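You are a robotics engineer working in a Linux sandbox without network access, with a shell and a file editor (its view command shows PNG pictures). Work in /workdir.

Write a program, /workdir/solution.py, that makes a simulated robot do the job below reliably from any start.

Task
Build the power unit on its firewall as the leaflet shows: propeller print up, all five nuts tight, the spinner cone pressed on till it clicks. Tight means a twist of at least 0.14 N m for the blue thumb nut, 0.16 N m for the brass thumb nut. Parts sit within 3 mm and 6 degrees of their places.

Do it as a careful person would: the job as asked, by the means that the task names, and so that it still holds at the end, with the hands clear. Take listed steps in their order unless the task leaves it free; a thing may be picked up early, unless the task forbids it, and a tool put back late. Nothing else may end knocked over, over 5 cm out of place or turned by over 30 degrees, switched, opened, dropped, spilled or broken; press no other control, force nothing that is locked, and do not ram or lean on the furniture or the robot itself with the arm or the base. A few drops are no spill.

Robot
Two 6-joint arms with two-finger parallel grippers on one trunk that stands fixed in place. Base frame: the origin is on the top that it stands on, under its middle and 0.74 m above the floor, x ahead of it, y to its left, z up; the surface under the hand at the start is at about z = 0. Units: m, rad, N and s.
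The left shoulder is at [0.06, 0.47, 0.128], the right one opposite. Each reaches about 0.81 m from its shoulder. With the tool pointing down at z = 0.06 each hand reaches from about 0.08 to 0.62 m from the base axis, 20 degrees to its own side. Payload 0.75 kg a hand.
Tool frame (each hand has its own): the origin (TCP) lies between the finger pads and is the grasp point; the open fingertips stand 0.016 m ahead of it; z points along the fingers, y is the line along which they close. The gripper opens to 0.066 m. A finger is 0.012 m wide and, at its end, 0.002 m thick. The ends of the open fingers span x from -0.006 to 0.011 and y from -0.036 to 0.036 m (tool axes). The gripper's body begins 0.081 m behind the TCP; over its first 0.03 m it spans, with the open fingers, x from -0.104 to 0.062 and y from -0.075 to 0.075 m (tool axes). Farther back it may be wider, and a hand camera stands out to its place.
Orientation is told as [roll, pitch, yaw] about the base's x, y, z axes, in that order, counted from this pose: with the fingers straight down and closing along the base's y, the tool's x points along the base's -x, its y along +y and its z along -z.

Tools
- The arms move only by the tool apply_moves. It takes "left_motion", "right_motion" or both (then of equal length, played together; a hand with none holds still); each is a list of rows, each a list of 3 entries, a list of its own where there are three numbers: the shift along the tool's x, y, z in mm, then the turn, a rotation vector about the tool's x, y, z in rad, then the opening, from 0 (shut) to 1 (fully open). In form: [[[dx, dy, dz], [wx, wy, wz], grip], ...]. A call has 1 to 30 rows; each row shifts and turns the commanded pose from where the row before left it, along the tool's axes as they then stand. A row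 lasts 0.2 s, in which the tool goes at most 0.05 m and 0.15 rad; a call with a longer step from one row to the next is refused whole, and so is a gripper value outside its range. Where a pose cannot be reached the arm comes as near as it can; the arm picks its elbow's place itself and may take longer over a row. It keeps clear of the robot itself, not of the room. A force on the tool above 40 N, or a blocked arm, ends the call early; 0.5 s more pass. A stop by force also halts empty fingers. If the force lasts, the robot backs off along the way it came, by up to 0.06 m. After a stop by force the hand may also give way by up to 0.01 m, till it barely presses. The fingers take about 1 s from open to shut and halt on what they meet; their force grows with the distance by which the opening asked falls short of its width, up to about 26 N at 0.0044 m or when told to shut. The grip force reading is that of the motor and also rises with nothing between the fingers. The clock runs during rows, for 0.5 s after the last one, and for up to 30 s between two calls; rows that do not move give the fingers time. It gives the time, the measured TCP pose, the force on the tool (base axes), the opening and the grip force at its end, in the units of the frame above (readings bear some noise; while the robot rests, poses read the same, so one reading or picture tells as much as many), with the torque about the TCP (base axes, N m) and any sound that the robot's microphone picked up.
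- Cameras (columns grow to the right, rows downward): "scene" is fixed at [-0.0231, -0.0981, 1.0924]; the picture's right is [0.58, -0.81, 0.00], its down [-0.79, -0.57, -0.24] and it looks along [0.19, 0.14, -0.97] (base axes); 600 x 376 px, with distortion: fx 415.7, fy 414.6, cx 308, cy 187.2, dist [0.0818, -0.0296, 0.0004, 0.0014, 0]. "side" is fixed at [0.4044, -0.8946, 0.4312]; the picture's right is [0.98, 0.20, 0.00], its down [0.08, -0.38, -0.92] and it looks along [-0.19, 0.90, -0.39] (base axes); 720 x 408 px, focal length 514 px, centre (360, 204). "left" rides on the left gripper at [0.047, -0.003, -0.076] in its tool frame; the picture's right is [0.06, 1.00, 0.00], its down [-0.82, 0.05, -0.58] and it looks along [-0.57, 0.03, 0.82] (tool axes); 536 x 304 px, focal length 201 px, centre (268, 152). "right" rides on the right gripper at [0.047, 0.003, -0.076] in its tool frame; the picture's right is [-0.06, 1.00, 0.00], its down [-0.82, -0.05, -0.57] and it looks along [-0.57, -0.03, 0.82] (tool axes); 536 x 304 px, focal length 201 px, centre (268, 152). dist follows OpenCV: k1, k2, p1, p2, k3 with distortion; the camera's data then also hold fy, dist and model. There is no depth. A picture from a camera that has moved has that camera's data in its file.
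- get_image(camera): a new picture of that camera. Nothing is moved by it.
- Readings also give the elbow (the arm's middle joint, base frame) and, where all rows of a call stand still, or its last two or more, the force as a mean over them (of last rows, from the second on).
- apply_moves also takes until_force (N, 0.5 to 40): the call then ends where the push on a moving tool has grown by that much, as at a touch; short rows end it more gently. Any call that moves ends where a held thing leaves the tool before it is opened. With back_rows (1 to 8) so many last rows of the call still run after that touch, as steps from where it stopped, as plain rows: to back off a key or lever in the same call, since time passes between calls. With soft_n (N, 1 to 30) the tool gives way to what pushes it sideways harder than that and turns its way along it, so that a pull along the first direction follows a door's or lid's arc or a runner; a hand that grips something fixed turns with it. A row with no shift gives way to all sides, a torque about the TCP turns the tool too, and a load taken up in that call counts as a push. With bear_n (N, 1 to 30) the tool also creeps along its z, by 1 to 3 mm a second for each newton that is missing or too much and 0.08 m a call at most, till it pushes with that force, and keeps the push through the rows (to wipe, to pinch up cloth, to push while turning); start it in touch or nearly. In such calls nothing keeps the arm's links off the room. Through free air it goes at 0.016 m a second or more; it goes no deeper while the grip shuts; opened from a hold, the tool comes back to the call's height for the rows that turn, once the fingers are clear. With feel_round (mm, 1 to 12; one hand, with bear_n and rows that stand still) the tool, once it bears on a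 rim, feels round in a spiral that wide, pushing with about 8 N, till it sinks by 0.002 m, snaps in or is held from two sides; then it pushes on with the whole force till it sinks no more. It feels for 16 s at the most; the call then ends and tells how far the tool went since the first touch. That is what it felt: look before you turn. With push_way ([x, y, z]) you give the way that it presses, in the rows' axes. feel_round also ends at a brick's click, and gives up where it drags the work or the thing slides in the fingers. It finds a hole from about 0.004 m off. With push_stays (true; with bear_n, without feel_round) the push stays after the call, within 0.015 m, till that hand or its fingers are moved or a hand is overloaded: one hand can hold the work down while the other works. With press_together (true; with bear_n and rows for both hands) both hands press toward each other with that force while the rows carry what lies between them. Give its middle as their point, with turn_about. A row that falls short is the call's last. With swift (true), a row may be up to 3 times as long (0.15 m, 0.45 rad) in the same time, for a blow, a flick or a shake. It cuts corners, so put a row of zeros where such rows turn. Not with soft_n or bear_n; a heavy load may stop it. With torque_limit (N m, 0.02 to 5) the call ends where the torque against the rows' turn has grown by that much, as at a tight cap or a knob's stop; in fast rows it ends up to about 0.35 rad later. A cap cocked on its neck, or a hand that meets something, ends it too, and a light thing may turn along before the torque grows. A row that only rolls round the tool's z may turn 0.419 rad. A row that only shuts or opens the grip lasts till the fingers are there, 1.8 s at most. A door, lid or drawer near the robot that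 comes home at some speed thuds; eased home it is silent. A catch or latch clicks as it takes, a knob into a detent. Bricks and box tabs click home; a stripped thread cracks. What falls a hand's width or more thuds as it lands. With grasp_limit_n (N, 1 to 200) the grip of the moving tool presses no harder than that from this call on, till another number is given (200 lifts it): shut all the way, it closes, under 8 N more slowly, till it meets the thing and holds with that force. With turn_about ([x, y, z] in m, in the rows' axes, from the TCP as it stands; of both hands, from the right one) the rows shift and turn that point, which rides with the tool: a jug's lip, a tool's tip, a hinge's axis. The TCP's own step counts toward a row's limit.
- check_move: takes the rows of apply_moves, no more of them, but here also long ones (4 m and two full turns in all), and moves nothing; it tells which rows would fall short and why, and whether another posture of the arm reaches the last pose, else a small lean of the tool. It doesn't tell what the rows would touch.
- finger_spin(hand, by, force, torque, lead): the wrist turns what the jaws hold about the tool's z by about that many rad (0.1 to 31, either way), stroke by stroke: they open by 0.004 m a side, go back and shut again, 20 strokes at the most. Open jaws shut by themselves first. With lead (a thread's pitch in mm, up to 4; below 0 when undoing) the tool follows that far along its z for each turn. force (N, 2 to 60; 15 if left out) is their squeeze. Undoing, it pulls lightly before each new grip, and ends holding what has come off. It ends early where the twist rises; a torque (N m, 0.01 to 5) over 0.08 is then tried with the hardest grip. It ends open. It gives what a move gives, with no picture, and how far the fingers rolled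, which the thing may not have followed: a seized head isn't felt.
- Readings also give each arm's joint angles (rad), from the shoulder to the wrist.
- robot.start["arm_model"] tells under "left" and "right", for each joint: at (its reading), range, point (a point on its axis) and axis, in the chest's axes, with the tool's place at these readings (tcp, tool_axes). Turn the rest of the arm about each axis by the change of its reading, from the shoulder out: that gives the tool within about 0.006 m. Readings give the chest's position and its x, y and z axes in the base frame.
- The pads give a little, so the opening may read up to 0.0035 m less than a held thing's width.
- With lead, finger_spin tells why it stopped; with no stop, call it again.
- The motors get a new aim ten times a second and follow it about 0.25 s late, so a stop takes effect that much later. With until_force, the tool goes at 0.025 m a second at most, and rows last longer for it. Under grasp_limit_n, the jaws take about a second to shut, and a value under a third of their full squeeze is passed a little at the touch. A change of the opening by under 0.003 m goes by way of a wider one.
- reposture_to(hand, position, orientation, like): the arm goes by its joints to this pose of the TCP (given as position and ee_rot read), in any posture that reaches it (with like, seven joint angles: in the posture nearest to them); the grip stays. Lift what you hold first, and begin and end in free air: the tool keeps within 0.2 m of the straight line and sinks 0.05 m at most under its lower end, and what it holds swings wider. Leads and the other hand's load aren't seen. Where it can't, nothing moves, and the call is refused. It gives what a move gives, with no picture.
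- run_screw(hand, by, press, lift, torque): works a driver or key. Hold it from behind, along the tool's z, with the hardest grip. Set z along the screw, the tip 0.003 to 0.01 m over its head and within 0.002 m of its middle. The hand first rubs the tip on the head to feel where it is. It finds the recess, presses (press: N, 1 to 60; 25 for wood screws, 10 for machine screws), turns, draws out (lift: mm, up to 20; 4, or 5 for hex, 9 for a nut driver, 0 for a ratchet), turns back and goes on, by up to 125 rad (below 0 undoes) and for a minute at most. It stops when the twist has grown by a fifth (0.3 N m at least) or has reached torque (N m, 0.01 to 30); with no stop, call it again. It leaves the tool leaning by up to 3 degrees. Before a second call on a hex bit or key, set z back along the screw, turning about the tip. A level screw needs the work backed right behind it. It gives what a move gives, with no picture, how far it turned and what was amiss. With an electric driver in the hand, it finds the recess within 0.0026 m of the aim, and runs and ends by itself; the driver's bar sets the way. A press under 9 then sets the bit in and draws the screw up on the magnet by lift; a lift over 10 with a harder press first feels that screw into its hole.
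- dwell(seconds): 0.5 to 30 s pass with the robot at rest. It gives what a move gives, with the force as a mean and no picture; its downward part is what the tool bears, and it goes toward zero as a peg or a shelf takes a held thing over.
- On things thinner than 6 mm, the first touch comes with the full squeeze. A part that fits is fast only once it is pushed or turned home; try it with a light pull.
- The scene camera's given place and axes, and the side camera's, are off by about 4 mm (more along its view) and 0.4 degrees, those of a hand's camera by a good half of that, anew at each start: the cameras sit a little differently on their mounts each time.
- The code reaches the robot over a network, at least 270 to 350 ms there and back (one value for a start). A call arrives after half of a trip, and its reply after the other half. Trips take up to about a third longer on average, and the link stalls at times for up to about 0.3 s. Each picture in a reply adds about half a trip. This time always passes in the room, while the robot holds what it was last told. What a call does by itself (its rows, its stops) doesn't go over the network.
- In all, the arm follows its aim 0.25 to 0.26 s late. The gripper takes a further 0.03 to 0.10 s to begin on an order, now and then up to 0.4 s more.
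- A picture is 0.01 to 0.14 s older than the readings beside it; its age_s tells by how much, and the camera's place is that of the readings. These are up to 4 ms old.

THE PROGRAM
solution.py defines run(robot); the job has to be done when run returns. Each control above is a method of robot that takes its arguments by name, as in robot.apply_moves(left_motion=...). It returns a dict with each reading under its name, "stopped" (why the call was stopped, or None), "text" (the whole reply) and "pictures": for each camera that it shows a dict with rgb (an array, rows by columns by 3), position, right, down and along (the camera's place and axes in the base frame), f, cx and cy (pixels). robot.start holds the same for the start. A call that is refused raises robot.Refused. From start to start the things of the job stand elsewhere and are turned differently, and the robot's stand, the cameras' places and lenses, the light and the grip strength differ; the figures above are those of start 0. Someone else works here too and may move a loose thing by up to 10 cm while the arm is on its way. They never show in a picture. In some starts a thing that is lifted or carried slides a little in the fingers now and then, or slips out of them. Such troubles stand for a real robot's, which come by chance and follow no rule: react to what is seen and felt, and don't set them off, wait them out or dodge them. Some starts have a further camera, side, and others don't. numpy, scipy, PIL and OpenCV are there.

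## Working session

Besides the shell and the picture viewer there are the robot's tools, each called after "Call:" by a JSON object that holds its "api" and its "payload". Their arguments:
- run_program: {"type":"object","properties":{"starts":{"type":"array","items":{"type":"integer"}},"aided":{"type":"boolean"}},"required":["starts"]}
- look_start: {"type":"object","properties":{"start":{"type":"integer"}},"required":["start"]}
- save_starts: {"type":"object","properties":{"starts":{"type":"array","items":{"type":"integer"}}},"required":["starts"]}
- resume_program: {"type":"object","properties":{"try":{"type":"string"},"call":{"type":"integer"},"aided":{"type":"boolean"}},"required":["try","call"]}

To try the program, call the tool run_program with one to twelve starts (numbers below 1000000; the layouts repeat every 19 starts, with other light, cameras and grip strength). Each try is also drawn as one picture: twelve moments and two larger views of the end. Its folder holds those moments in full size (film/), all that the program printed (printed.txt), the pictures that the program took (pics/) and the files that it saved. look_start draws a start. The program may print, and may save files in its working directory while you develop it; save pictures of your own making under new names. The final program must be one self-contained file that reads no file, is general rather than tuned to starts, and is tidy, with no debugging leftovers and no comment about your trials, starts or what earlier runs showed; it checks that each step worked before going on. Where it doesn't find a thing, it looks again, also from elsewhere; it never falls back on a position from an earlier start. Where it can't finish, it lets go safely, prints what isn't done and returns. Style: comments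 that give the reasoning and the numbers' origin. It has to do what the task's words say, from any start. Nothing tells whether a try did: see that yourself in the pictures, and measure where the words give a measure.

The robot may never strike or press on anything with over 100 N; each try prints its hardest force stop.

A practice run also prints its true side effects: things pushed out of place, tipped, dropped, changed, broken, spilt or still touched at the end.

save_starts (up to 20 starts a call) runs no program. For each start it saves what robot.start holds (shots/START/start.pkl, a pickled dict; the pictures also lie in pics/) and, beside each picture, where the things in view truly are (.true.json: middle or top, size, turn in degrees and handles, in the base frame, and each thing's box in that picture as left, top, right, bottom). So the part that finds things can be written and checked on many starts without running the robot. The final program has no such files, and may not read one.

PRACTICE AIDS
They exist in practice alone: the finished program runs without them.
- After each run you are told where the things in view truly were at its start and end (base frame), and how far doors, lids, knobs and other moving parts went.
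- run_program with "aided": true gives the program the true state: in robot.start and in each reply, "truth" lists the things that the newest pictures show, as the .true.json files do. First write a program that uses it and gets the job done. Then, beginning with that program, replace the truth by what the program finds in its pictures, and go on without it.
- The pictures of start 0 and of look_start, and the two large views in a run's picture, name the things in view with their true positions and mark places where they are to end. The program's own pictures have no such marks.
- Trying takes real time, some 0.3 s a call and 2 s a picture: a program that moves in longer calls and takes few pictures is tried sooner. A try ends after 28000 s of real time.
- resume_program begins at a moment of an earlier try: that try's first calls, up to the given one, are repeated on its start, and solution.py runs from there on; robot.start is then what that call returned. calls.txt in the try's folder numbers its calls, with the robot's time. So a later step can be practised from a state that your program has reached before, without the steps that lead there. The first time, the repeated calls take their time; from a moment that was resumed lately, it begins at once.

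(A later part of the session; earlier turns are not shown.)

```bash
cd /workdir && cat src/h_plan.py && cat src/g_cell.py
```

```text
# ------------------------------------------------------------------------------------------------
# Planning a carry: which arm takes a part, from which side and at what lean, and where it goes.
# The hand always comes down and goes up straight, with its fingers closing along a level line.
# ------------------------------------------------------------------------------------------------
# A tool pose in which the fingers take or leave a part, and the joints high above it.
Stance = namedtuple("Stance", "cost M high")
# hold: the tool in the part's frame; goal: the part's pose where it is left.
Carry = namedtuple("Carry", "cost arm hold pick put goal")
YAWS = np.arange(24) * 15 * DEG
LEANS = np.arange(-45, 61, 3.75) * DEG       # beyond these the hand's body would lie on the table
NUT_GRIP = np.array([0, 0, PINCH[2]])        # a nut that is to be turned sits on the last joint's axis
NUT_PLAY = 0.005                             # any wider open, and rolling fingers would brush the motor
TOUCH = 0.0015                               # fingertips that must go lower than this are set on the floor


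def spread(kind, leaving=False):
    """The opening with which the fingers come to a part, or leave it."""
    return min(kind.width + (0.012 if leaving else 0.018), OPEN)


def fingertips(kind, M):
    """How high the fingers' lowest points are above the floor when they hold a part."""
    tips = apply(M, np.vstack([finger_points(kind.width, side) for side in (1, -1)]))
    return (tips[:, 2] - floor_at(tips)).min()


def pinching(kind, P, yaw, lean):
    """The tool's pose that pinches a part, a little higher up if the fingertips would meet the floor."""
    M = hand_pose(apply(P, kind.pinch * EZ), yaw, lean) @ pose(-PINCH)
    return raised(M, np.clip(min(0.002, kind.height / 4) - fingertips(kind, M), 0, 0.004))


def pin_top(kind):
    return STUD_TOP if kind in (SPACER, MOTOR, BLUE_NUT) else SHAFT_TOP


class Planner:
    """Plans for one part among all the others. With slack, the fingers may come so much too near to
    loose parts, and push them aside a little."""

    def __init__(self, cell, part, slack=0.0):
        self.arms, self.part, self.kind, self.slack = cell.arms, part, part.kind, slack
        self.solids = np.vstack([cell.fixed] + [ball_solids(other.balls - [0, 0, 0, 0 if other.fitted else slack])
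                                                for other in cell.parts if other is not part])
        self.standing = self.solids[2:]      # all but the table and the board
        self.balls = [hand_balls(spread(part.kind, leaving)) for leaving in (False, True)]
        # A reversible part may stand on either end.
        self.ends = [part.pose] + [part.pose @ pose(self.kind.height * EZ, turn(np.pi * EX))] * self.kind.reversible

    def stance(self, arm, M, P, leaving, top=0.0):
        """None if the arm can't do M and the way up from it, till hand and part P are clear of top."""
        if not 0.17 < length(apply(M, WRIST) - arm.shoulder) < arm.span:
            return None
        balls = placed(M, self.balls[leaving])
        # The margin may shrink by 1 mm here, and vanish where the fingertips are meant to touch the floor.
        touching = fingertips(self.kind, M) < TOUCH
        if clearance(balls + [0, 0, 0.002 * touching, 0], self.solids) < -0.001 - self.slack / 3:
            return None
        lowest = min((balls[:, 2] - balls[:, 3]).min(), apply(P, self.kind.points)[:, 2].min())
        rise = max(HIGH - lowest, top + 0.016 - P[2, 3], 0.02)
        q = arm.joints(M)
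        high = None if q is None else arm.joints(raised(M, rise), q)
        if high is None:
            return None
        gap = min(clearance(balls + [0, 0, dz, 0], self.solids) for dz in (0.008, 0.03))
        gap = min(gap, body_clearance(arm, q, self.balls[leaving], self.solids),
                  arm_clearance(arm, high, self.balls[leaving], self.solids))
        if gap < -0.0005:
            return None
        return Stance(0.5 * (strain(q) + strain(high)) + 250 * max(0.006 - gap, 0), M, high)

    def direct(self, goal, most_lean):
        """The best carry that takes an upright part to its goal on a pin, or None."""
        kind, P, best = self.kind, min(self.ends, key=tilt_of), None
        if tilt_of(P) > 3 * DEG:
            return None
        # The propeller's blades and the cone's slots leave two sides to hold them by.
        yaws = [0, np.pi] if kind.symmetry == 2 else YAWS
        for lean in np.array([0, 6, -6, 12, -12, 18, -18, 24, -24, 30, -30, 36]) * DEG:
            leaning = 4 * abs(lean)
            if abs(lean) > most_lean or best and best.cost < leaning + 0.2:
                break
            for arm in self.arms:
                ends = [(yaw, pinching(kind, goal, bearing(goal[:3, 0]) + yaw, lean)) for yaw in yaws]
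                puts = [(yaw, put) for yaw, M in ends if (put := self.stance(arm, M, goal, True, pin_top(kind)))]
                for yaw in yaws if puts else ():
                    pick = self.stance(arm, pinching(kind, P, bearing(P[:3, 0]) + yaw, lean), P, False)
                    for other, put in puts if pick else ():
                        cost = leaning + pick.cost + 1.5 * put.cost
                        if abs(wrap((other - yaw) * kind.symmetry)) < 1e-6 and (not best or cost < best.cost):
                            turned = goal @ pose(R=turn((other - yaw) * EZ))
                            best = Carry(cost, arm, inverse(P) @ pick.M, pick, put, turned)
        return best

    def over_nut(self):
        """The arm and the stance for turning a nut on its thread: upright if at all possible. A hand that
        has to lean for reach must not lean over the motor, which its fingers would meet as they roll."""
        def room(M):
            return min(clearance(placed(M @ pose(R=turn(angle * EZ)), balls), self.solids) for angle in YAWS)

        P, balls = self.part.pose, hand_balls(self.kind.width + NUT_PLAY)
        point = apply(P, self.kind.pinch * EZ)
        enough, cramped = room(hand_pose(point, 0) @ pose(-NUT_GRIP)) - 0.0012, []
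        for lean in np.array([0, 2, 4, 5.5, 7, 9, 12]) * DEG:
            options = [(arm, stance) for arm in self.arms for yaw in YAWS
                       if (stance := self.stance(arm, hand_pose(point, yaw, lean) @ pose(-NUT_GRIP), P, True))]
            for arm, stance in sorted(options, key=lambda option: option[1].cost):
                if room(stance.M) > enough:
                    return arm, stance
            cramped += options
        if not cramped:
            raise Hopeless(f"no hand can stand over a {self.kind.name}")
        return max(cramped, key=lambda option: room(option[1].M))

    def spots(self, arm, taker):
        """Level places with room round them, the handiest for both arms first."""
        radius, places = min(self.kind.radius, 0.06), []
        for xy in np.mgrid[-0.3:0.13:0.025, -0.45:0.46:0.025].reshape(2, -1).T:
            floors = floor_at(np.r_[xy, 0] + ring(radius + 0.012, 0, 8))
            far = np.array([length(xy - hand.shoulder[:2]) for hand in (arm, taker)])
            if np.ptp(floors) == 0 and floors[0] <= BOARD_TOP and far.max() < 0.66:
                gap = clearance(np.array([[*xy, floors[0] + z, radius] for z in (0.01, 0.07)]), self.standing)
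                if gap > 0.012:
                    awkward = (np.maximum(far - [0.5, 0.48], 0) + np.maximum(0.27 - far, 0)).sum()
                    cost = 15 * awkward + 40 * max(0.045 - gap, 0) + length(xy - self.part.middle[:2])
                    places.append((cost, *xy, floors[0]))
        return [np.array(place[1:]) for place in sorted(places)[:30:3]]

    def picks(self, arm):
        """For each tilt that the part would have under an upright hand: the best way to take it."""
        best = {}
        for P in self.ends:
            axis = P[:3, 2]
            for yaw in YAWS + bearing(axis if tilt_of(P) % np.pi > 0.02 else P[:3, 0]):
                askew = abs(axis @ heading(yaw + np.pi / 2))
                along_blades = self.kind is not PROPELLER or abs(P[:3, 0] @ heading(yaw)) > 0.98
                for lean in LEANS[::2] if askew < 0.37 and along_blades else ():
                    M = pinching(self.kind, P, yaw, lean)
                    pick = self.stance(arm, M, P, False)
                    if not pick and self.kind.height > 0.01 and 3 * DEG < tilt_of(P) < 177 * DEG:
                        pick = self.stance(arm, raised(M, 0.0025), P, False)      # clear of what it leans on
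                    key = round(wrap(lean + np.arctan2(axis @ heading(yaw), axis[2])) / (7.5 * DEG))
                    if pick and (cost := pick.cost + 1.5 * abs(lean) + 8 * askew) < best.get(key, [np.inf])[0]:
                        best[key] = cost, arm, pick, inverse(P) @ pick.M
        return list(best.values())

    def righting(self, P):
        """The cost of taking the part, lying at P, with the hand leaning far towards its top."""
        stances = [self.stance(arm, pinching(self.kind, P, bearing(P[:3, 2]) + yaw, lean * DEG), P, False)
                   for arm in self.arms for yaw, lean in ((np.pi, 37.5), (0, -37.5))]
        return min([6] + [stance.cost / 2 for stance in stances if stance])

    def aside(self, goal, picks=None):
        """The best carry that stands the part upright on a free spot, from where the arm that is best
        placed for the goal can take it. If it can't be turned that far, it is left lying there.
        Picks are given for a part that is in the fingers already, and must be put down in any case."""
        kind, options = self.kind, []
        taker = min(self.arms, key=lambda arm: length(goal[:3, 3] - arm.shoulder))
        # It falls upright while its pinched point is over its foot; half of that angle is used.
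        foot = length(kind.points[kind.points[:, 2] < 0.001, :2]).max()
        tolerance = 0.55 * np.arctan2(foot, max(kind.pinch, kind.radius / 2))
        for cost, arm, pick, hold in picks or sum(map(self.picks, self.arms), []):
            for lean in LEANS:
                tilt = tilt_of(hand_pose(np.zeros(3), 0, lean) @ inverse(hold))
                rest = min([0, *kind.resting], key=lambda rest: abs(tilt - rest * DEG))
                off = abs(tilt - rest * DEG)
                if picks or off < (8 * DEG if rest else tolerance):
                    options.append((cost + 1.5 * abs(lean) + 2 * off / tolerance + rest / 12 + 0.5 * (arm is not taker),
                                    arm, pick, hold, lean, rest))
        spots = {arm: self.spots(arm, taker) or self.spots(arm, arm) for arm in self.arms}
        best, refused = None, set()
        for cost, arm, pick, hold, lean, rest in sorted(options, key=lambda option: option[0])[:200]:
            if best and best.cost < cost + 0.6:
                break
            before = best
            for rank, spot in enumerate(() if (arm, lean) in refused else spots[arm]):
                for yaw in YAWS[::2]:
                    P = on_floor(kind, spot, hand_pose(spot, yaw, lean)[:3, :3] @ hold[:3, :3].T, spot[2])
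                    # Fingers that reach below a thin part's foot meet the floor first.
                    P = raised(P, max(0.0008 - fingertips(kind, P @ hold), 0))
                    put = self.stance(arm, P @ hold, P, True)
                    total = cost + put.cost + 0.1 * rank if put else np.inf
                    better = total < (best.cost if best else np.inf)
                    if better and clearance(placed(P, kind.balls), self.standing) > 0.008:
                        total += self.righting(P) if rest else 0
                        best = best if best and best.cost < total else Carry(total, arm, hold, pick, put, P)
                if best is not before and rank >= 1 and (not rest or best.cost < cost + 4):
                    break
            if best is None and abs(lean) > 30 * DEG:
                refused.add((arm, lean))
        return best


# ------------------------------------------------------------------------------------------------
# The work cell: both arms, what they have seen, and moves that keep clear of it.
# ------------------------------------------------------------------------------------------------
class Cell:
    STAND_GUESS = np.array([0.35, 0.01])     # in the base frame: the middle of the space that both arms reach
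    # Left-hand poses (x, y, z, yaw, lean) in the base frame, mirrored for the right: high above every
    # part, and unlike enough for the calibration to tell the joints' offsets apart.
    CALIBRATION = [(0.30, 0.12, 0.22, -45, 0), (0.30, 0.10, 0.18, -90, 0), (0.30, 0.23, 0.19, -90, -12),
                   (0.36, 0.22, 0.19, 0, 15), (0.25, 0.22, 0.19, 0, 0), (0.27, 0.33, 0.25, -40, 0)]
    PARKED = (0.26, 0.43, 0.22, -10, 0)

    def __init__(self, robot):
        self.robot = robot
        self.arms = [Arm(robot, side, self.STAND_GUESS) for side in ("left", "right")]
        self.parts = [Part(kind) for kind in KINDS for _ in range(kind.count)]
        self.fixed, self.visits = None, []
        self.stand = np.eye(4)   # how far the stand has crept; fitted parts and goals ride with it
        self.working = None      # the arm that isn't parked
        self.perch = None        # the joints, in free air, from which its hand has gone down
        self.held = None         # the part in its fingers, and the part's pose in the tool frame

    @staticmethod
    def posture(arm, x, y, z, yaw, lean):
        mirror = 1 if arm.side == "left" else -1
        return arm.joints(hand_pose(apply(arm.cal.foot(), [x, mirror * y, z]), mirror * yaw * DEG, lean * DEG))

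    def look(self, arm):
        """Takes a picture, which also refines the arm's calibration."""
        picture = self.robot.get_image(camera=arm.side)["pictures"][arm.side]
        q = arm.chain.solve(camera_pose(picture) @ inverse(arm.cal.mount), arm.q)
        C, cov = arm.cal.predict(q)
        view = View(picture, C)
        view.hide_fingers(arm.cal.tool(q), arm.opening)
        match = BoardMatch(view, self.stand)
        found = match.fit(C, cov) if arm.cal.sightings else match.first_fit(C, cov)
        if found:
            arm.cal.add(q, *found)
        view.tool = view.C @ inverse(arm.cal.eye())
        view.stand = match.stand_pose() if self.fixed is not None and length(view.C[:3, 3]) < 0.32 else None
        if view.stand is not None:
            # One view tells the stand's place within 0.4 mm; smaller changes are averaged.
            crept = difference(view.stand, self.stand)
            self.stand = nudged(self.stand, crept * (1 if length(crept[:2]) + 0.05 * abs(crept[5]) > 0.001 else 0.3))
        return view

    def calibrate(self):
        """Finds the stand, and each arm's errors. Gives the pictures taken once they were known."""
        views = []
        for arm in self.arms:
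            arm.through([self.posture(arm, *self.PARKED)])
        for arm in self.arms:
            for _ in range(3):
                for place in self.CALIBRATION:
                    arm.through([self.posture(arm, *place)])
                    views += [self.look(arm)][:len(arm.cal.sightings) > 2]
                if len(arm.cal.sightings) >= 5:
                    break
            else:
                raise Trouble("the firewall stand and its board were not found")
            arm.through([self.posture(arm, *self.PARKED)])
        self.fixed = fixed_solids(self.arms)
        for arm in self.arms:
            arm.keep_out = own_solids(self.arms)
        return views

    def solids(self, without=None):
        return np.vstack([self.fixed] + [ball_solids(part.balls) for part in self.parts if part is not without])

    def travel(self, arm, q, width=None):
        """Takes an arm to the joints q, opening its empty fingers to a width on the way. Only one arm
        works at a time; the other waits by its foot."""
        if self.working not in (None, arm):
            self.park()
        self.working = arm
        part, H = self.held or (None, None)
        balls = hand_balls(max(arm.opening, width or 0), placed(H, part.kind.balls) if part else np.zeros((0, 4)))
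        knots = route(arm, q, balls, np.vstack([self.solids(part), CLUTTER]))
        if width:
            arm.grip = min(width / OPEN, 1)
        self.perch, way = None, np.array([arm.q] + knots)
        try:
            arm.through(knots)
        except Trouble as trouble:
            if arm.reply["stopped"]:
                raise
            # The robot has fallen short to keep clear of itself. Only the way back is known to be open.
            leg = (length(way[:-1] - arm.q) + length(way[1:] - arm.q) - length(way[1:] - way[:-1])).argmin()
            arm.through(way[leg::-1])
            raise NoWay(trouble) from None
        self.perch = q

    def withdraw(self):
        """Takes the working hand straight up to the height from which it came down."""
        arm = self.working
        rise = 0 if self.perch is None else arm.cal.tool(self.perch)[2, 3] - arm.tool[2, 3]
        if rise > 0.003:
            arm.through(arm.straight(raised(arm.tool, rise), arm.q) or [self.perch], speed=0.5)

    def park(self):
        if self.working:
            self.travel(self.working, self.posture(self.working, *self.PARKED))
        self.working, self.perch = None, None

    def visit(self, point, distance, without=None, arms=None):
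        """Takes a picture of a point, from a side that it hasn't been seen from if there is one.
        Gives a list of the one view, or of none."""
        def cost(option):
            arm, (own, yaw, q) = option
            again = sum(max(1.3 - abs(wrap(yaw - side)), 0) for side in sides)
            return own + 2.5 * again + 0.6 * abs(q - arm.q) @ REACH_PER_JOINT + 0.7 * (arm is not self.working)

        sides = [side for place, side in self.visits if length(place - point) < 0.02]
        solids = self.solids(without)
        options = [(arm, option) for arm in arms or self.arms for option in viewpoints(arm, point, solids, distance)]
        for arm, (_, yaw, q) in sorted(options, key=cost)[:3]:
            try:
                self.travel(arm, q, OPEN)
            except NoWay:
                continue
            self.visits = self.visits[-40:] + [(point, yaw)]
            return [self.look(arm)]
        return []

    def check_stand(self):
        """Looks at the stand till its place is confirmed."""
        views = [self.look(self.working)] if self.working else []
        for _ in range(3):
            if all(view.stand is None for view in views):
                views = self.visit(PLY_TOP * EZ, 0.22)

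    def survey(self):
        """Looks over the whole table, each arm on its own side."""
        places = [(0.06, 0.44), (0.06, 0.26), (0.06, 0.08), (-0.12, 0.08),
                  (-0.3, 0.08), (-0.3, 0.26), (-0.12, 0.26), (-0.12, 0.44)]
        return [view for arm, mirror in zip(self.arms, (1, -1)) for x, y in places
                for view in self.visit(np.array([x, mirror * y, BOARD_TOP]), 0.27, arms=[arm])]

    def refresh(self, views, near=None):
        """Finds missing parts in the views, and parts that have been moved to within 0.1 m of near."""
        def free(point):
            solids = self.solids()
            solids[:len(self.fixed), 7] = 0
            return clearance(np.array([[*point[:2], floor_at(point) + 0.011, 0]]), solids[FLOORS:]) > 0.002

        def still_there(part):
            return sureness(fit_part(part.kind, part.pose, LOOSE, best_views(views, part.middle))) > SURE

        for kind in KINDS:
            loose = [part for part in self.parts if part.kind is kind and not part.fitted]
            if not loose or (near is None and all(part.pose is not None for part in loose)):
                continue
            places = [xy for xy in clue_places(kind, views) if free(xy)]
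            places = [xy for xy, resident in zip(RESTS, (BACKPLATE, WASHER, PROPELLER))
                      if resident is kind and loose[0].pose is None] + places
            tried = 0
            for xy in places:
                missing = [part for part in loose if part.pose is None]
                seen = best_views(views, np.r_[xy, floor_at(xy) + kind.height / 2])
                if len(seen) < 2 or not (missing or near is not None and length(xy - near[:2]) < 0.1):
                    continue
                tried += 1
                if tried > (4 + 5 * kind.count if missing else 1 + kind.count // 2):
                    break
                found = Part(kind, (fit := recognise(kind, xy, seen)).pose)
                if sureness(fit) > SURE and (free(found.middle) or floor_at(xy) == REST_TOP):
                    moved = [part for part in loose if part.pose is not None
                             and length(part.middle - found.middle) < 0.125 and not still_there(part)]
                    for part in (missing + sorted(moved, key=lambda part: length(part.middle - found.middle)))[:1]:
                        part.pose = found.pose

    def hunt(self, part, near=None, views=(), surveys=3):
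        """Looks for a part: in the views at hand, about its last place, and then all over the table.
        Tells whether it was found."""
        def round_about():
            return [view for step in ring(0.09, 0, 5) for view in self.visit(np.r_[near[:2], BOARD_TOP] + step, 0.25)]

        def close_by():
            return [view for _ in range(2) for view in self.visit(np.r_[near[:2], BOARD_TOP], 0.27)]

        part.pose, views = None, list(views)
        for look_on in [list] + ([] if near is None else [close_by, round_about]) + [self.survey] * surveys:
            views += look_on()
            if views:
                self.refresh(views)
            if part.pose is not None:
                return True
        return False

    def inspect(self, part):
        """Measures a loose part's pose from two sides, close by."""
        for _ in range(4):
            if part.pose is None and not self.hunt(part):
                raise Hopeless(f"a {part.kind.name} was not found")
            point, views = part.middle, []
            for count in (2, 1):
                views += [view for _ in range(count) for view in self.visit(point, 0.2, part)]
                fit = recognise(part.kind, point, views)
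                if len(fit.shares) > 1 and np.sort(fit.shares)[-2:].mean() > SURE - 0.05:
                    part.pose = fit.pose
                    self.refresh(views, point)
                    return
            self.hunt(part, point, views, surveys=0)
        raise Trouble(f"a {part.kind.name} could not be seen well enough")
```

```bash
cd /workdir && ls runs | wc -l && ls runs | tr '\n' ' ' && cat dev/t_dbg.py dev/t_job.py && cat dev/m7.py
```

```text
93
002_start0 003_start0 003_start11 003_start3 003_start8 004_start0 004_start5 005_start1 005_start20 005_start39 006_start1 006_start20 006_start39 006_start58 007_start3 007_start8 008_start3 008_start8 009_start3 010_start3 010_start8 011_start8 012_start8 013_start19 013_start21 013_start22 013_start23 013_start24 013_start25 013_start26 013_start27 013_start28 013_start29 013_start30 013_start31 014_start20 014_start32 014_start33 014_start34 014_start35 014_start36 014_start37 015_start76 015_start77 015_start80 015_start81 015_start82 015_start85 015_start86 015_start88 015_start89 015_start90 015_start91 015_start92 016_start88 017_start88 018_start100 018_start102 018_start103 018_start106 018_start107 018_start108 018_start112 018_start113 018_start95 018_start97 018_start98 018_start99 019_start107 020_start115 020_start117 020_start119 020_start120 020_start121 020_start123 020_start124 020_start128 020_start129 020_start130 020_start134 020_start140 021_start200 021_start201 021_start202 021_start203 021_start204 021_start205 021_start206 021_start207 021_start208 021_start209 021_start210 021_start211 import pickle,time,os,sys,traceback
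LOG=[]
go=run
START=int(os.getcwd().split('start')[-1]) if 'start' in os.getcwd() else -1
OUT=open('out.txt','w',buffering=1) if START>=0 else sys.stdout
SPY=[None]
def P(*a): print('%d %.0f %.0f'%(SPY[0].n,SPY[0].t,time.process_time()),*a,file=OUT)
class Spy:
    def __init__(s,r): s.r=r; s.start=r.start; s.Refused=r.Refused; s.n=0; s.t=0; s.truth=r.start.get('truth'); SPY[0]=s; s.last=None
    def __getattr__(s,n):
        def f(**k):
            o=getattr(s.r,n)(**k); s.n+=1; s.t=o.get('t',s.t); s.last=o
            LOG.append((n,k,{a:b for a,b in o.items() if a not in('pictures','truth')}))
            if o.get('truth'): s.truth=o['truth']
            b=brief(o).split('|',1)
            if n!='get_image' and len(b)>1: P('   >>',b[1][:260])
            return o
        return f
def brief(r):
    return ' | '.join(l for l in r['text'].split('\n') if not l.startswith(('left_','right_','chest','left joints','right joints'))).replace('; the commanded pose is now the measured one','')
TAG=['']; SAID=[]; _print=print
def print(*a,**k):
    if k: return _print(*a,**k)
    SAID.append(' '.join(map(str,a))[:90]); P('PRINT',*a)
_look=Cell.look
def look(self,arm):
    k=len(arm.cal.sightings); pred=arm.cal.camera(arm.q)[0]
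    view=_look(self,arm); d=difference(view.C,pred); pic=self.robot.last['pictures'][arm.side]
    if len(arm.cal.sightings)==k or abs(d[:3]).max()>0.001: P('   look',arm.side,len(arm.cal.sightings)>k,(d[:3]/MM).round(1),(d[3:]/DEG).round(2))
    pic=dict(pic); pic['png']=cv2.imencode('.png',pic.pop('rgb'))[1]
    LOG.append(('view',arm.side,dict(pic=pic,C=view.C,tool=view.tool,opening=arm.opening,tag=TAG[0] or sys._getframe(1).f_code.co_name,n=self.robot.n,truth=self.robot.last.get('truth'),ok=len(arm.cal.sightings)>k)))
    view.n=self.robot.n
    return view
Cell.look=look
def truths(robot,name,truth=None):
    st=[t for t in robot.start['truth'] if 'stand' in t['name']][0]
    return [(np.array(t['centre'])-np.r_[st['centre'][:2],0],t) for t in (truth or robot.start['truth']) if name in t['name']]
def run(robot):
    robot=Spy(robot); np.set_printoptions(suppress=True,linewidth=200)
    try: go(robot)
    except Exception: P(traceback.format_exc()); print('CRASH')
    finally: P('END'); _print(*SAID[-3:],'| t %.0f'%robot.t,sep=' ; '); pickle.dump((robot.start,LOG),open('log.pkl','wb'))
NAME={SPACER:'spacer',MOTOR:'electric',BLUE_NUT:'blue',BACKPLATE:'backplate',PROPELLER:'wooden',WASHER:'washer',BRASS_NUT:'brass',CONE:'cone'}
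def r1(x,n=1): return np.round(x,n).tolist()
def versus(kind,Pz):
    R=SPY[0]
    if Pz is None: return 'None'
    m=apply(Pz,kind.middle[:3,3]); s='at %s tilt %.1f'%(r1(m/MM),tilt_of(Pz)/DEG)+(' yaw %.1f'%(bearing(Pz[:3,0])/DEG) if kind.symmetry else '')
    if not R.start.get('truth'): return s
    c=truths(R,NAME[kind],R.truth)
    if not c: return s+' (no truth)'
    q,t=min(c,key=lambda c:length(c[0]-m))
    return s+' ERR %s true tilt %d'%(r1((m-q)/MM),t['tilt'])+(' dyaw %.1f'%(wrap(bearing(Pz[:3,0])-t['yaw']*DEG,2*np.pi/kind.symmetry)/DEG) if kind.symmetry else '')
def wrapm(cls,name,before=None,after=None):
    f=getattr(cls,name)
    def g(self,*a,**k):
        if before: before(self,*a,**k)
        o=f(self,*a,**k)
        if after: after(self,o,*a,**k)
        return o
    setattr(cls,name,g)
FITS=[]
_fit=fit_part
def fit_part(kind,prior,cov,views,*a,**k):
    o=_fit(kind,prior,cov,views,*a,**k); who=sys._getframe(1).f_code.co_name
    who='gauge' if who=='<genexpr>' else who
    if who in('take','gauge','on_pin'):
        P('     fit',who,r1(o.shares,2),'merit %.0f'%o.merit,'d',r1(difference(o.pose,prior)[:3]/MM),r1(difference(o.pose,prior)[3:]/DEG))
        LOG.append(('fit',who,dict(kind=kind.name,prior=prior,cov=cov,n=[v.n for v in views],pose=o.pose,shares=o.shares)))
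    return o
lean=lambda M: np.arccos(np.clip(-M[2,2],-1,1))/DEG
AIM=[None]
wrapm(Cell,'inspect',lambda s,p:P('INSPECT',p.kind.name),lambda s,o,p:P('  inspected',versus(p.kind,p.pose)))
wrapm(Cell,'hunt',lambda s,p,*a,**k:P('  HUNT',p.kind.name,a[:1],k),lambda s,o,p,*a,**k:P('  hunted',o,versus(p.kind,p.pose)))
wrapm(Cell,'survey',lambda s:P('SURVEY',[p.kind.name for p in s.parts if p.pose is None][:3]))
wrapm(Job,'plan',None,lambda s,o,*a:P('  plan','direct' if o[1] else 'ASIDE',o[0].arm.side,'cost %.1f lean %.0f/%.0f'%(o[0].cost,lean(o[0].pick.M),lean(o[0].put.M)),'goal',r1(o[0].goal[:3,3]/MM),'tilt %.0f'%(tilt_of(o[0].goal)/DEG),'q',r1(o[0].put.high,2)))
wrapm(Job,'take',None,lambda s,o,p,c:P('  taken opening',c.arm.opening,'pinch',r1(apply(s.cell.held[1],p.kind.pinch*EZ)/MM)))
wrapm(Job,'gauge',None,lambda s,o:P('  gauged',versus(s.cell.held[0].kind,s.cell.working.tool@o),'bias',r1((o[:3,3]-s.cell.held[1][:3,3])/MM)))
wrapm(Job,'press_home',None,lambda s,o,k,f,g:P('  pressed',o,r1((apply(s.cell.working.tool,f)-g[:3,3])/MM)))
wrapm(Job,'on_pin',None,lambda s,o,p:P('  on_pin',versus(p.kind,o if o is not None else p.pose),'' if o is not None else 'NOT SEEN'))
wrapm(Job,'spin_down',lambda s,n,st:P('SCREW',n.kind.name,r1(n.pose[:3,3]/MM)))
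def _rg(s,o,n,pt,a):
    AIM[0]=pt,apply(s.cell.stand@n.pose,(n.kind.pinch+0.001)*EZ); P('    regrip z %.2f'%(n.pose[2,3]/MM),'off',r1((apply(s.cell.working.tool,pt)-AIM[0][1])/MM),s.cell.working.opening)
wrapm(Job,'regrip',None,_rg)
wrapm(Job,'tighten',None,lambda s,o,n,st:P('  tighten',o))
def _st(s,o):
    R=SPY[0]; t=[t for t in R.truth or [] if 'stand' in t['name']]; s0=[t for t in R.start.get('truth') or [] if 'stand' in t['name']]
    P('  stand',r1(difference(s.stand,np.eye(4))[[0,1,5]]/[MM,MM,DEG]),t and (r1((np.array(t[0]['centre'])-s0[0]['centre'])[:2]/MM),t[0]['yaw']-s0[0]['yaw']))
wrapm(Cell,'check_stand',None,_st)
wrapm(Job,'recover',lambda s,g:P('  RECOVER',s.cell.working and s.cell.working.opening))
wrapm(Job,'put_down',None,lambda s,o,c:P('  put down'))
wrapm(Job,'do',lambda s,st:P('STEP',st.kind.name),lambda s,o,st:[P('   state',p.kind.name,versus(p.kind,p.pose)) for p in s.cell.parts if p.kind is PROPELLER and p.fitted])
def _g(s,o,point,target,*a,**k):
    AIM[0]=point,target; P('     glide to z %.1f off'%(target[2]/MM),r1((apply(s.tool,point)-target)/MM),'F',r1(s.force))
wrapm(Arm,'glide',None,_g)
wrapm(Arm,'bear',None,lambda s,o,n,w,**k:P('     bear',n,k or '','%.1f'%(w/MM),'off',r1((apply(s.tool,AIM[0][0])-AIM[0][1])/MM),'F',r1(s.force)))
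def _r(s,o,a,*b,**k):
    if a>0: P('     roll %.2f'%a,o,'at %.2f tw %.3f'%(s.rolled,s.twist),'tip',r1((apply(s.tool,AIM[0][0])-AIM[0][1])/MM),'F',r1(s.force),s.opening)
wrapm(Arm,'roll',None,_r)
from lv import *
import re
for r in runs('020')+runs('018'):
    lines=open('runs/'+r+'/out.txt').read().split('\n')
    a=[i for i,l in enumerate(lines) if 'STEP propeller' in l]; b=[i for i,l in enumerate(lines) if 'STEP washer' in l]
    if not a or not b: continue
    seg=lines[a[0]:b[0]]
    g=[l for l in seg if 'gauged' in l][-1]; p=[l for l in seg if 'pressed' in l][-1]; o=[l for l in seg if 'on_pin at' in l][-1]
    n0,n1=int(g.split()[0]),int(p.split()[0])
    st,L=pickle.load(open('runs/'+r+'/log.pkl','rb')); C=[l for l in L if l[0] not in('view','fit')]
    side='left' if 'left_motion' in C[n1-1][1] else 'right'
    y=[yaw_of(read_pose(C[n-1][2],side))/DEG for n in range(n0,n1+3) if side+'_ee_rot' in C[n-1][2]]
    y0=float(re.search(r'yaw (\S+)',g).group(1))
    print(r[-8:],side[0],'gauged %.1f (d %s)'%(y0,re.search(r'dyaw (\S+)',g).group(1)),(wrap((np.array(y)-y[0])*DEG)/DEG+y0).round(1),'on_pin',re.search(r'yaw (\S+)',o).group(1))
```

```bash
cd /workdir && cat src/c_arm.py
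```

```text
# ------------------------------------------------------------------------------------------------
# The arm: kinematics, a calibration that maps readings to true poses, and friction-aware moves.
# ------------------------------------------------------------------------------------------------
class Trouble(Exception):
    """A step did not work out; it may be tried again."""


class NoWay(Trouble):
    """A move can't be made; the arm is where it was before."""


class Hopeless(Exception):
    """The job can't go on."""


def read_pose(reply, side):
    roll, pitch, yaw = reply[side + "_ee_rot"]
    return pose(reply[side + "_position"], turn(yaw * EZ) @ turn(pitch * EY) @ turn(roll * EX) @ DOWN)


def camera_pose(picture):
    u, _, vt = np.linalg.svd(np.array([picture["right"], picture["down"], picture["along"]]).T)
    return pose(picture["position"], u @ vt)


class Chain:
    """The six moving joints as robot.start["arm_model"] tells them, in the base frame."""
    MOVING = [0, 1, 3, 4, 5, 6]

    def __init__(self, start, side):
        model, chest = start["arm_model"][side], np.array(start["chest position"])
        self.at = np.array(model["at"])[self.MOVING]
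        self.points = np.array(model["point"])[self.MOVING] + chest
        self.axes = unit(np.array(model["axis"])[self.MOVING])
        self.low, self.high = np.array(model["range"])[self.MOVING].T
        u, _, vt = np.linalg.svd(np.array(model["tool_axes"]).T)
        self.tool = pose(model["tcp"] + chest, u @ vt)

    def links(self, q):
        """The tool's pose, and a point on each joint's axis with its direction."""
        R, t = np.eye(3), np.zeros(3)
        points, axes = np.empty((6, 3)), np.empty((6, 3))
        for j in range(6):
            points[j], axes[j] = R @ self.points[j] + t, R @ self.axes[j]
            R = R @ turn(self.axes[j] * (q[j] - self.at[j]))
            t = points[j] - R @ self.points[j]
        return pose(t, R) @ self.tool, points, axes

    def forward(self, q):
        return self.links(q)[0]

    def jacobian(self, q):
        """The tool's pose, and its shift and turn per radian of each joint."""
        F, points, axes = self.links(q)
        return F, np.vstack([np.cross(axes, F[:3, 3] - points).T, axes.T])

    def solve(self, M, q):
        """Joint angles for the pose M, by Newton steps from q; None if there are none."""
        for _ in range(25):
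            F, J = self.jacobian(q)
            error = difference(M, F)
            if abs(error).max() < 2e-6:
                return q
            step = J.T @ np.linalg.solve(J @ J.T + 1e-7 * np.eye(6), error)
            q = q + step * min(1, 0.4 / abs(step).max())
        return None


class Calibration:
    """Where the hand and its camera truly are for given joint readings.

    The unknowns: six joint offsets, the arm's foot in the world (shift, turn), the camera on its
    mount (shift, turn) and the sag of shoulder and elbow per metre of lever. Every picture of the
    board adds to a least-squares fit of them, which then predicts the camera within about 0.3 mm.
    """
    SPREAD = np.r_[[0.01, 0.015, 0.015, 0.05, 0.05, 0.06], [0.08, 0.08, 0.004], [0.012, 0.012, 0.1],
                   [0.003, 0.003, 0.005], [0.005] * 3, [0.01] * 2]
    UNEXPLAINED = np.diag(np.r_[[0.2 * MM] * 3, [0.025 * DEG] * 3] ** 2)

    def __init__(self, chain, mount, stand):
        self.chain, self.mount, self.sightings = chain, mount, []
        self.prior = np.r_[np.zeros(6), -stand[:2], np.zeros(12)]
        self.x, self.cov = self.prior.copy(), np.diag(self.SPREAD ** 2)

    def foot(self):
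        """Takes this arm's base frame to the world."""
        p = self.chain.points[1]
        return pose(p + self.x[6:9], turn(self.x[9:12])) @ pose(-p)

    def eye(self):
        """The camera in the tool frame."""
        return self.mount @ pose(self.x[12:15], turn(self.x[15:18]))

    def levers(self, q):
        """How far the wrist stands out from the shoulder and from the elbow."""
        _, points, axes = self.chain.links(q)
        return np.cross(points[5] - points[1:3], -EZ) @ axes[1]

    def offsets(self, q):
        return self.x[:6] + np.r_[0, self.x[18:] * self.levers(q), 0, 0, 0]

    def tool(self, q):
        return self.foot() @ self.chain.forward(q + self.offsets(q))

    def joints(self, M, q):
        """The readings at which the tool truly has the pose M, or None."""
        true = self.chain.solve(inverse(self.foot()) @ M, q + self.x[:6])
        return None if true is None else true - self.offsets(true - self.x[:6])

    def camera(self, q):
        """The camera's pose and its derivative by the unknowns."""
        foot = self.foot()
        M, points, axes = self.chain.links(q + self.offsets(q))
        C = foot @ M @ self.eye()
        points, axes = apply(foot, points), axes @ foot[:3, :3].T
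        J = np.zeros((6, 20))
        J[:3, :6], J[3:, :6] = np.cross(axes, C[:3, 3] - points).T, axes.T
        J[:3, 6:9], J[3:, 9:12] = np.eye(3), np.eye(3)
        J[:3, 9:12] = np.cross(np.eye(3), C[:3, 3] - points[1]).T
        J[:3, 12:15], J[3:, 15:18] = C[:3, :3], C[:3, :3]
        J[:, 18:] = J[:, 1:3] * self.levers(q)
        return C, J

    def predict(self, q):
        C, J = self.camera(q)
        return C, J @ self.cov @ J.T + self.UNEXPLAINED

    def add(self, q, C, information, slope):
        """Takes in one picture: the curvature and slope of its misfit at the camera pose C."""
        soften = np.linalg.inv(np.eye(6) + information @ self.UNEXPLAINED)
        self.sightings.append((q, C, soften @ information, soften @ slope))
        for _ in range(3 if len(self.sightings) < 8 else 1):
            H, g = np.diag(self.SPREAD ** -2), (self.x - self.prior) / self.SPREAD ** 2
            for q, C, information, slope in self.sightings[:20] + self.sightings[20:][-20:]:
                predicted, J = self.camera(q)
                error = difference(predicted, C)
                weight = 1 / (1 + error @ information @ error / 60) if len(self.sightings) > 4 else 1
                H += weight * J.T @ information @ J
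                g += weight * J.T @ (information @ error + slope)
            self.x, self.cov = self.x - np.linalg.solve(H, g), np.linalg.inv(H)


# The force reading shows a push from outside in full, but only about this share of the joints' friction.
SHOWN = 0.35


class Servo:
    """Keeps track of the robot's commanded pose, which it never tells, and of the joints' friction.

    Each joint is a spring behind dry friction: it stands still while its command leads it by less
    than a certain band, and trails at the band's edge once it moves. A Kalman filter estimates the
    command (shift, turn), the 7 mrad steps in which its orientation takes effect, the share by which
    the shoulder's and the elbow's friction exceed their usual value, and the load at the wrist.
    """
    SPRING = np.array([200.0, 85, 160, 100, 55, 15])              # N m / rad
    DRAG = np.array([1.0, 6.4, 7, 0.6, 3.5, 1.5]) * 1e-3          # rad, half the band
    DRAG_PER_METRE = 0.027                                        # the shoulder's grows with its lever
    TORQUE_NOISE = np.array([1.3, 3.5, 2.5, 0.6, 1.3, 2]) * 1e-3  # rad, of a lead reckoned from the torque
    DRAG_NOISE = np.array([0.7, 2, 1.5, 0.7, 1, 1.5]) * 1e-3

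    def __init__(self, cal, q):
        self.cal, self.chain = cal, cal.chain
        self.x = np.r_[np.zeros(11), 1.1]         # the robot's own gravity model is about 1.1 N short
        self.cov = np.diag(np.r_[np.zeros(9), 0.15, 0.15, 0.3] ** 2)
        self.reset(q, 0.006)

    def _doubt(self, which, spread):
        self.cov[which, :], self.cov[:, which] = 0, 0
        self.cov[which, which] = np.diag(spread) ** 2

    def reset(self, q, spread):
        """After a stop or one of the robot's own routines the command is about the measured pose."""
        self.command, self.x[6:9] = self.chain.forward(q), 0
        self._doubt(slice(0, 9), np.repeat([spread, 2.5 * spread, 0.0023], 3))

    def add_load(self, newtons):
        self.x[11] += newtons
        self.cov[11, 11] += (0.15 * newtons) ** 2

    def aim(self, q):
        """The joints' commands, for an arm near q."""
        aim = self.chain.solve(nudged(self.command, np.r_[0, 0, 0, self.x[6:9]]), q)
        return q if aim is None else aim

    def band(self, q):
        """The middle and the half width of each joint's band, and the middle's change per newton."""
        levers = np.r_[0, self.cal.levers(q), 0, 0, 0]
        usual = self.DRAG + np.r_[0, self.DRAG_PER_METRE * levers[1], 0, 0, 0, 0]
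        half = usual * (1 + np.r_[0, self.x[9:11], 0, 0, 0])
        return -self.x[11] * levers / self.SPRING, half, -levers / self.SPRING

    def commanded(self, B):
        """Rows are relative, so an error in the command's turn grows into a shift along the way."""
        step = difference(B, self.command)
        F = np.eye(12)
        F[:3, 3:6] = np.cross(np.eye(3), step[:3]).T
        self.cov = F @ self.cov @ F.T + np.diag(np.r_[[0.1 * MM] * 3, [2e-4] * 3, 0, 0, 0, 0.01, 0.01, 0.02] ** 2)
        if length(step[3:]) > 1e-6:
            self.x[6:9] = 0
            self._doubt(slice(6, 9), [0.0023] * 3)
        self.command = B

    def observe(self, q, force, torque, moved):
        """Learns from the motors' torque, and from the lag of joints that have just moved freely.
        The force reading stems from the first three joints (as a force at the wrist), the torque
        reading from the other three."""
        _, points, axes = self.chain.links(q)
        by_torque = -np.r_[(axes[:3] * np.cross(points[4] - points[:3], force)).sum(1), axes[3:] @ torque] / self.SPRING
        lead, (middle, half, per_newton) = self.aim(q) - q, self.band(q)
        K = np.linalg.pinv(self.chain.jacobian(q + lead)[1], 1e-3)
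        H = np.c_[K, K[:, 3:], np.zeros((6, 3))]
        G = H.copy()
        G[1, 9], G[2, 10], G[:, 11] = -moved[1] * half[1], -moved[2] * half[2], -per_newton
        used = np.r_[np.ones(6), moved] != 0
        H, error = np.vstack([H, G])[used], np.r_[by_torque - lead, middle + moved * half - lead][used]
        noise = np.r_[self.TORQUE_NOISE, self.DRAG_NOISE][used] ** 2
        noise *= np.maximum(1, error ** 2 / (np.diag(H @ self.cov @ H.T) + noise) / 6)    # distrust outliers
        gain = self.cov @ H.T @ np.linalg.inv(H @ self.cov @ H.T + np.diag(noise))
        self.x += gain @ error
        self.cov -= gain @ H @ self.cov
        self.command, self.x[:6] = nudged(self.command, self.x[:6]), 0


class Arm:
    """One arm with its gripper and camera. All poses taken and given are true world poses."""

    def __init__(self, robot, side, stand):
        self.robot, self.side = robot, side
        self.chain = Chain(robot.start, side)
        mount = inverse(read_pose(robot.start, side)) @ camera_pose(robot.start["pictures"][side])
        self.cal = Calibration(self.chain, mount, stand)
        self.span = length(np.diff(self.chain.points[[1, 2, 4]], axis=0)).sum()
        self.grip, self.heard = 1.0, ""
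        self.keep_out = np.zeros((0, 8))          # the robot's own solids
        self.note(robot.start)
        self.servo = Servo(self.cal, self.q)

    def note(self, reply):
        """Takes in a reply's readings. The pose reads finer than the joint angles do."""
        q = np.array(reply[self.side + "_joint angles"])[Chain.MOVING]
        fine = self.chain.solve(read_pose(reply, self.side), q)
        self.q = q if fine is None or abs(fine - q).max() > 0.03 else fine
        self.opening, self.reply = reply[self.side + "_opening"], reply
        self.force = np.array(reply.get(self.side + "_mean force", reply[self.side + "_force"]))
        self.torque = np.array(reply[self.side + "_torque"])
        self.heard += str(reply.get("heard", ""))

    @property
    def tool(self):
        return self.cal.tool(self.q)

    @property
    def rolled(self):
        """The last joint's angle, counted about the tool's z."""
        return self.q[5] * np.sign(self.chain.axes[5] @ self.chain.tool[:3, 2])

    @property
    def twist(self):
        """The torque with which the hand turns something clockwise."""
        return -self.torque @ read_pose(self.reply, self.side)[:3, 2]

    @property
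    def shoulder(self):
        return apply(self.cal.foot(), self.chain.points[1])

    def joints(self, M, q=None):
        """Joint readings near q for the true pose M, or None if it is out of reach."""
        if not 0.17 < length(apply(M, WRIST) - self.shoulder) < self.span:
            return None
        if q is None:
            out, sign = bearing(apply(M, WRIST) - self.shoulder), self.chain.axes[0, 2]
            q = np.array([sign * out, 0.2, 1.5, 0, 1.4, wrap(yaw_of(M) - out) * -sign])
        q = self.cal.joints(M, q)
        return q if q is not None and self.steady(q) else None

    def steady(self, q):
        """The elbow is straight at 0.2 rad and the wrist at 0; the arm is unsteady near either."""
        in_range = (q > self.chain.low + 0.04).all() and (q < self.chain.high - 0.04).all()
        return in_range and q[2] > 0.34 and q[4] > 0.3 and abs(q[3]) < 1.7

    def send(self, commands, moved=None, **options):
        """Plays commanded poses, a row each or more where a step is too long for one. moved(q) tells
        which way each joint is known to have run freely. A stop is trouble, unless one of the
        robot's options may have asked for it: then the result is False."""
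        rows, A = [], self.servo.command
        for B in commands:
            shift, spin = B[:3, 3] - A[:3, 3], turn_of(A[:3, :3].T @ B[:3, :3])
            rolls = length(shift) + length(spin[:2]) < 1e-8
            n = int(max(length(shift) / 0.049, length(spin) / (0.415 if rolls else 0.148))) + 1
            for i in range(n):
                row = np.r_[shift @ A[:3, :3] @ turn(spin * i / n) / MM, spin] / n
                rows.append([row[:3].round(5).tolist(), row[3:].round(8).tolist(), self.grip])
            A = B
        for i in range(0, len(rows), 30):
            try:
                self.note(self.robot.apply_moves(**{self.side + "_motion": rows[i:i + 30]}, **options))
                stopped = self.reply["stopped"] or "out of reach" in self.reply["text"] and "out of reach"
            except self.robot.Refused as refusal:
                stopped = str(refusal)
            if stopped and "meet the robot" in self.reply["text"]:
                self.keep_out[:, 7] += 0.004      # so that the next plan keeps farther off
            if "bear_n" in options:
                self.servo.reset(self.q, 0.006)
                self.servo.observe(self.q, SHOWN * self.force, SHOWN * self.torque, np.zeros(6))
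                return not stopped
            if stopped:
                self.servo.reset(self.q, 0.003)
                if not options:
                    raise Trouble(f"{self.side} arm: {stopped}")
                return False
        self.servo.commanded(A)
        if moved:
            self.servo.observe(self.q, self.force, self.torque, moved(self.q))
        return True

    def follow(self, path):
        """Runs along joint angles, one for each row, leading every moving joint by its friction."""
        start, at, lead, commands = self.q, self.q.copy(), self.servo.aim(self.q) - self.q, []
        way = np.zeros(6)
        for q in path:
            middle, half, _ = self.servo.band(q)
            moving = abs(q - at) > 0.0007
            way, at = np.where(moving, np.sign(q - at), way), np.where(moving, q, at)
            lead = np.where(moving, middle + way * half, np.clip(lead, middle - half, middle + half))
            commands.append(self.chain.forward(q + np.where(way == 0, (lead + middle) / 2, lead)))
        tail = np.array([start] + list(path))[-5:]
        way *= (tail[-1] - tail[0]) * way > 0.004
        self.send(commands + commands[-1:], lambda q: way * ((q - start) * way > 0.003))

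    def through(self, knots, speed=1.0):
        """Runs through the joint angles in knots, as fast as rows may go, and eases into the last."""
        knots = np.array([self.q] + list(knots))
        fine = np.concatenate([np.linspace(a, b, 6)[:-1] for a, b in zip(knots, knots[1:])] + [knots[-1:]])
        poses = [self.chain.forward(q) for q in fine]
        legs = [difference(B, A) for A, B in zip(poses, poses[1:])]
        ends = np.cumsum([0] + [max(length(d[:3]) / 0.042, length(d[3:]) / 0.135, 1e-6) for d in legs])
        left, stations, step = ends[-1], [], 0.05
        while left > 1e-9:
            stations.insert(0, left)
            left -= min(step, speed, max(left / 2, 0.25))
            step *= 2.2
        self.follow(np.array([np.interp(stations or [0], ends, joint) for joint in fine.T]).T)

    def straight(self, M, q):
        """Joint angles along the straight line from the pose at q to M, or None if it can't be done."""
        A, knots = self.cal.tool(q), []
        step = difference(M, A)
        for t in np.linspace(0, 1, int(length(step[:3]) / 0.025) + 2)[1:]:
            q = self.joints(nudged(A, t * step), q)
            if q is None:
                return None
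            knots.append(q)
        return knots

    def line(self, M, speed=1.0):
        knots = self.straight(M, self.q)
        if knots is None:
            raise NoWay(f"the {self.side} arm can't follow a straight line")
        self.through(knots, speed)

    def glide(self, point, target, step=0.004, free=True):
        """Brings a point of the tool frame to a place close by. The commanded orientation stays, so
        that its coarse steps don't upset the joints; the shift is found with the friction model."""
        T, J = self.chain.jacobian(self.q + self.cal.offsets(self.q))
        foot = self.cal.foot()
        moves = J[:3] + np.cross(J[3:].T, T[:3, :3] @ point).T
        want = apply(inverse(foot), target) - apply(T, point)
        aim, (middle, half, _) = self.servo.aim(self.q), self.servo.band(self.q)
        K = np.linalg.pinv(self.chain.jacobian(aim)[1], 1e-3)[:, :3]
        shift, start = np.zeros(3), self.q
        for _ in range(80):
            lead = aim + K @ shift - start - middle
            dq = np.clip(0, lead - half, lead + half)
            shift += 0.7 * (want - moves @ dq)
        n = int(length(want) / step) + 1
        commands = [pose(shift * min(i + 1, n) / n) @ self.servo.command for i in range(n + 1)]
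        self.send(commands, (lambda q: np.sign(dq) * ((q - start) * np.sign(dq) > 0.003)) if free else None)

    def within(self, point, target, sideways, upward):
        off = apply(self.tool, point) - target
        return length(off[:2]) < sideways and abs(off[2]) < upward

    def settle(self, point, target, sideways, upward):
        """Glides till the point is at the target, within these distances; four times at the most."""
        for _ in range(4):
            if not self.within(point, target, sideways, upward):
                self.glide(point, target)

    def bear(self, newtons, way, **options):
        """Sinks straight down, about so far at most, till the hand pushes with this force."""
        down = -self.cal.foot()[2, :3] @ self.servo.command[:3, :3]
        rows = min(int(max(way, 0) / 0.003) + 5, 30)      # it sinks at 0.016 m/s through free air
        return self.send([self.servo.command] * rows, bear_n=newtons, push_way=down.round(4).tolist(), **options)

    def set_grip(self, width):
        """Opens the fingers to a width (0 shuts them) and waits for them; the arm stays."""
        self.grip = float(min(width / OPEN, 1))
        self.send([self.servo.command])

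    def roll(self, angle, step=0.41, **options):
        """Turns the last joint alone; a positive angle is clockwise seen from behind the hand."""
        rows = int(abs(angle) / step) + 1
        commands = [self.servo.command @ pose(R=turn(angle * (i + 1) / rows * EZ)) for i in range(rows)]
        return self.send(commands, **options)

    def rest(self):
        """Commands the middle of every joint's band, so that the arm creeps nowhere."""
        start = self.q
        self.send([self.chain.forward(start + self.servo.band(start)[0])],
                  lambda q: np.sign(q - start) * (abs(q - start) > 0.004))

    def rest_at(self, point, target, sideways, upward):
        """Settles and rests. A stretched arm may shift by some millimetres as it rests, and then does both anew."""
        for _ in range(4):
            self.settle(point, target, sideways, upward)
            self.rest()
            if self.within(point, target, sideways + 0.0008, upward + 0.0012):
                return
        self.settle(point, target, sideways, upward)


def yaw_of(M):
    """A tool pose's yaw, once its fingers are swung back to straight down."""
    return bearing(turn(swing(M[:3, 2], -EZ)) @ -M[:3, 0])
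```

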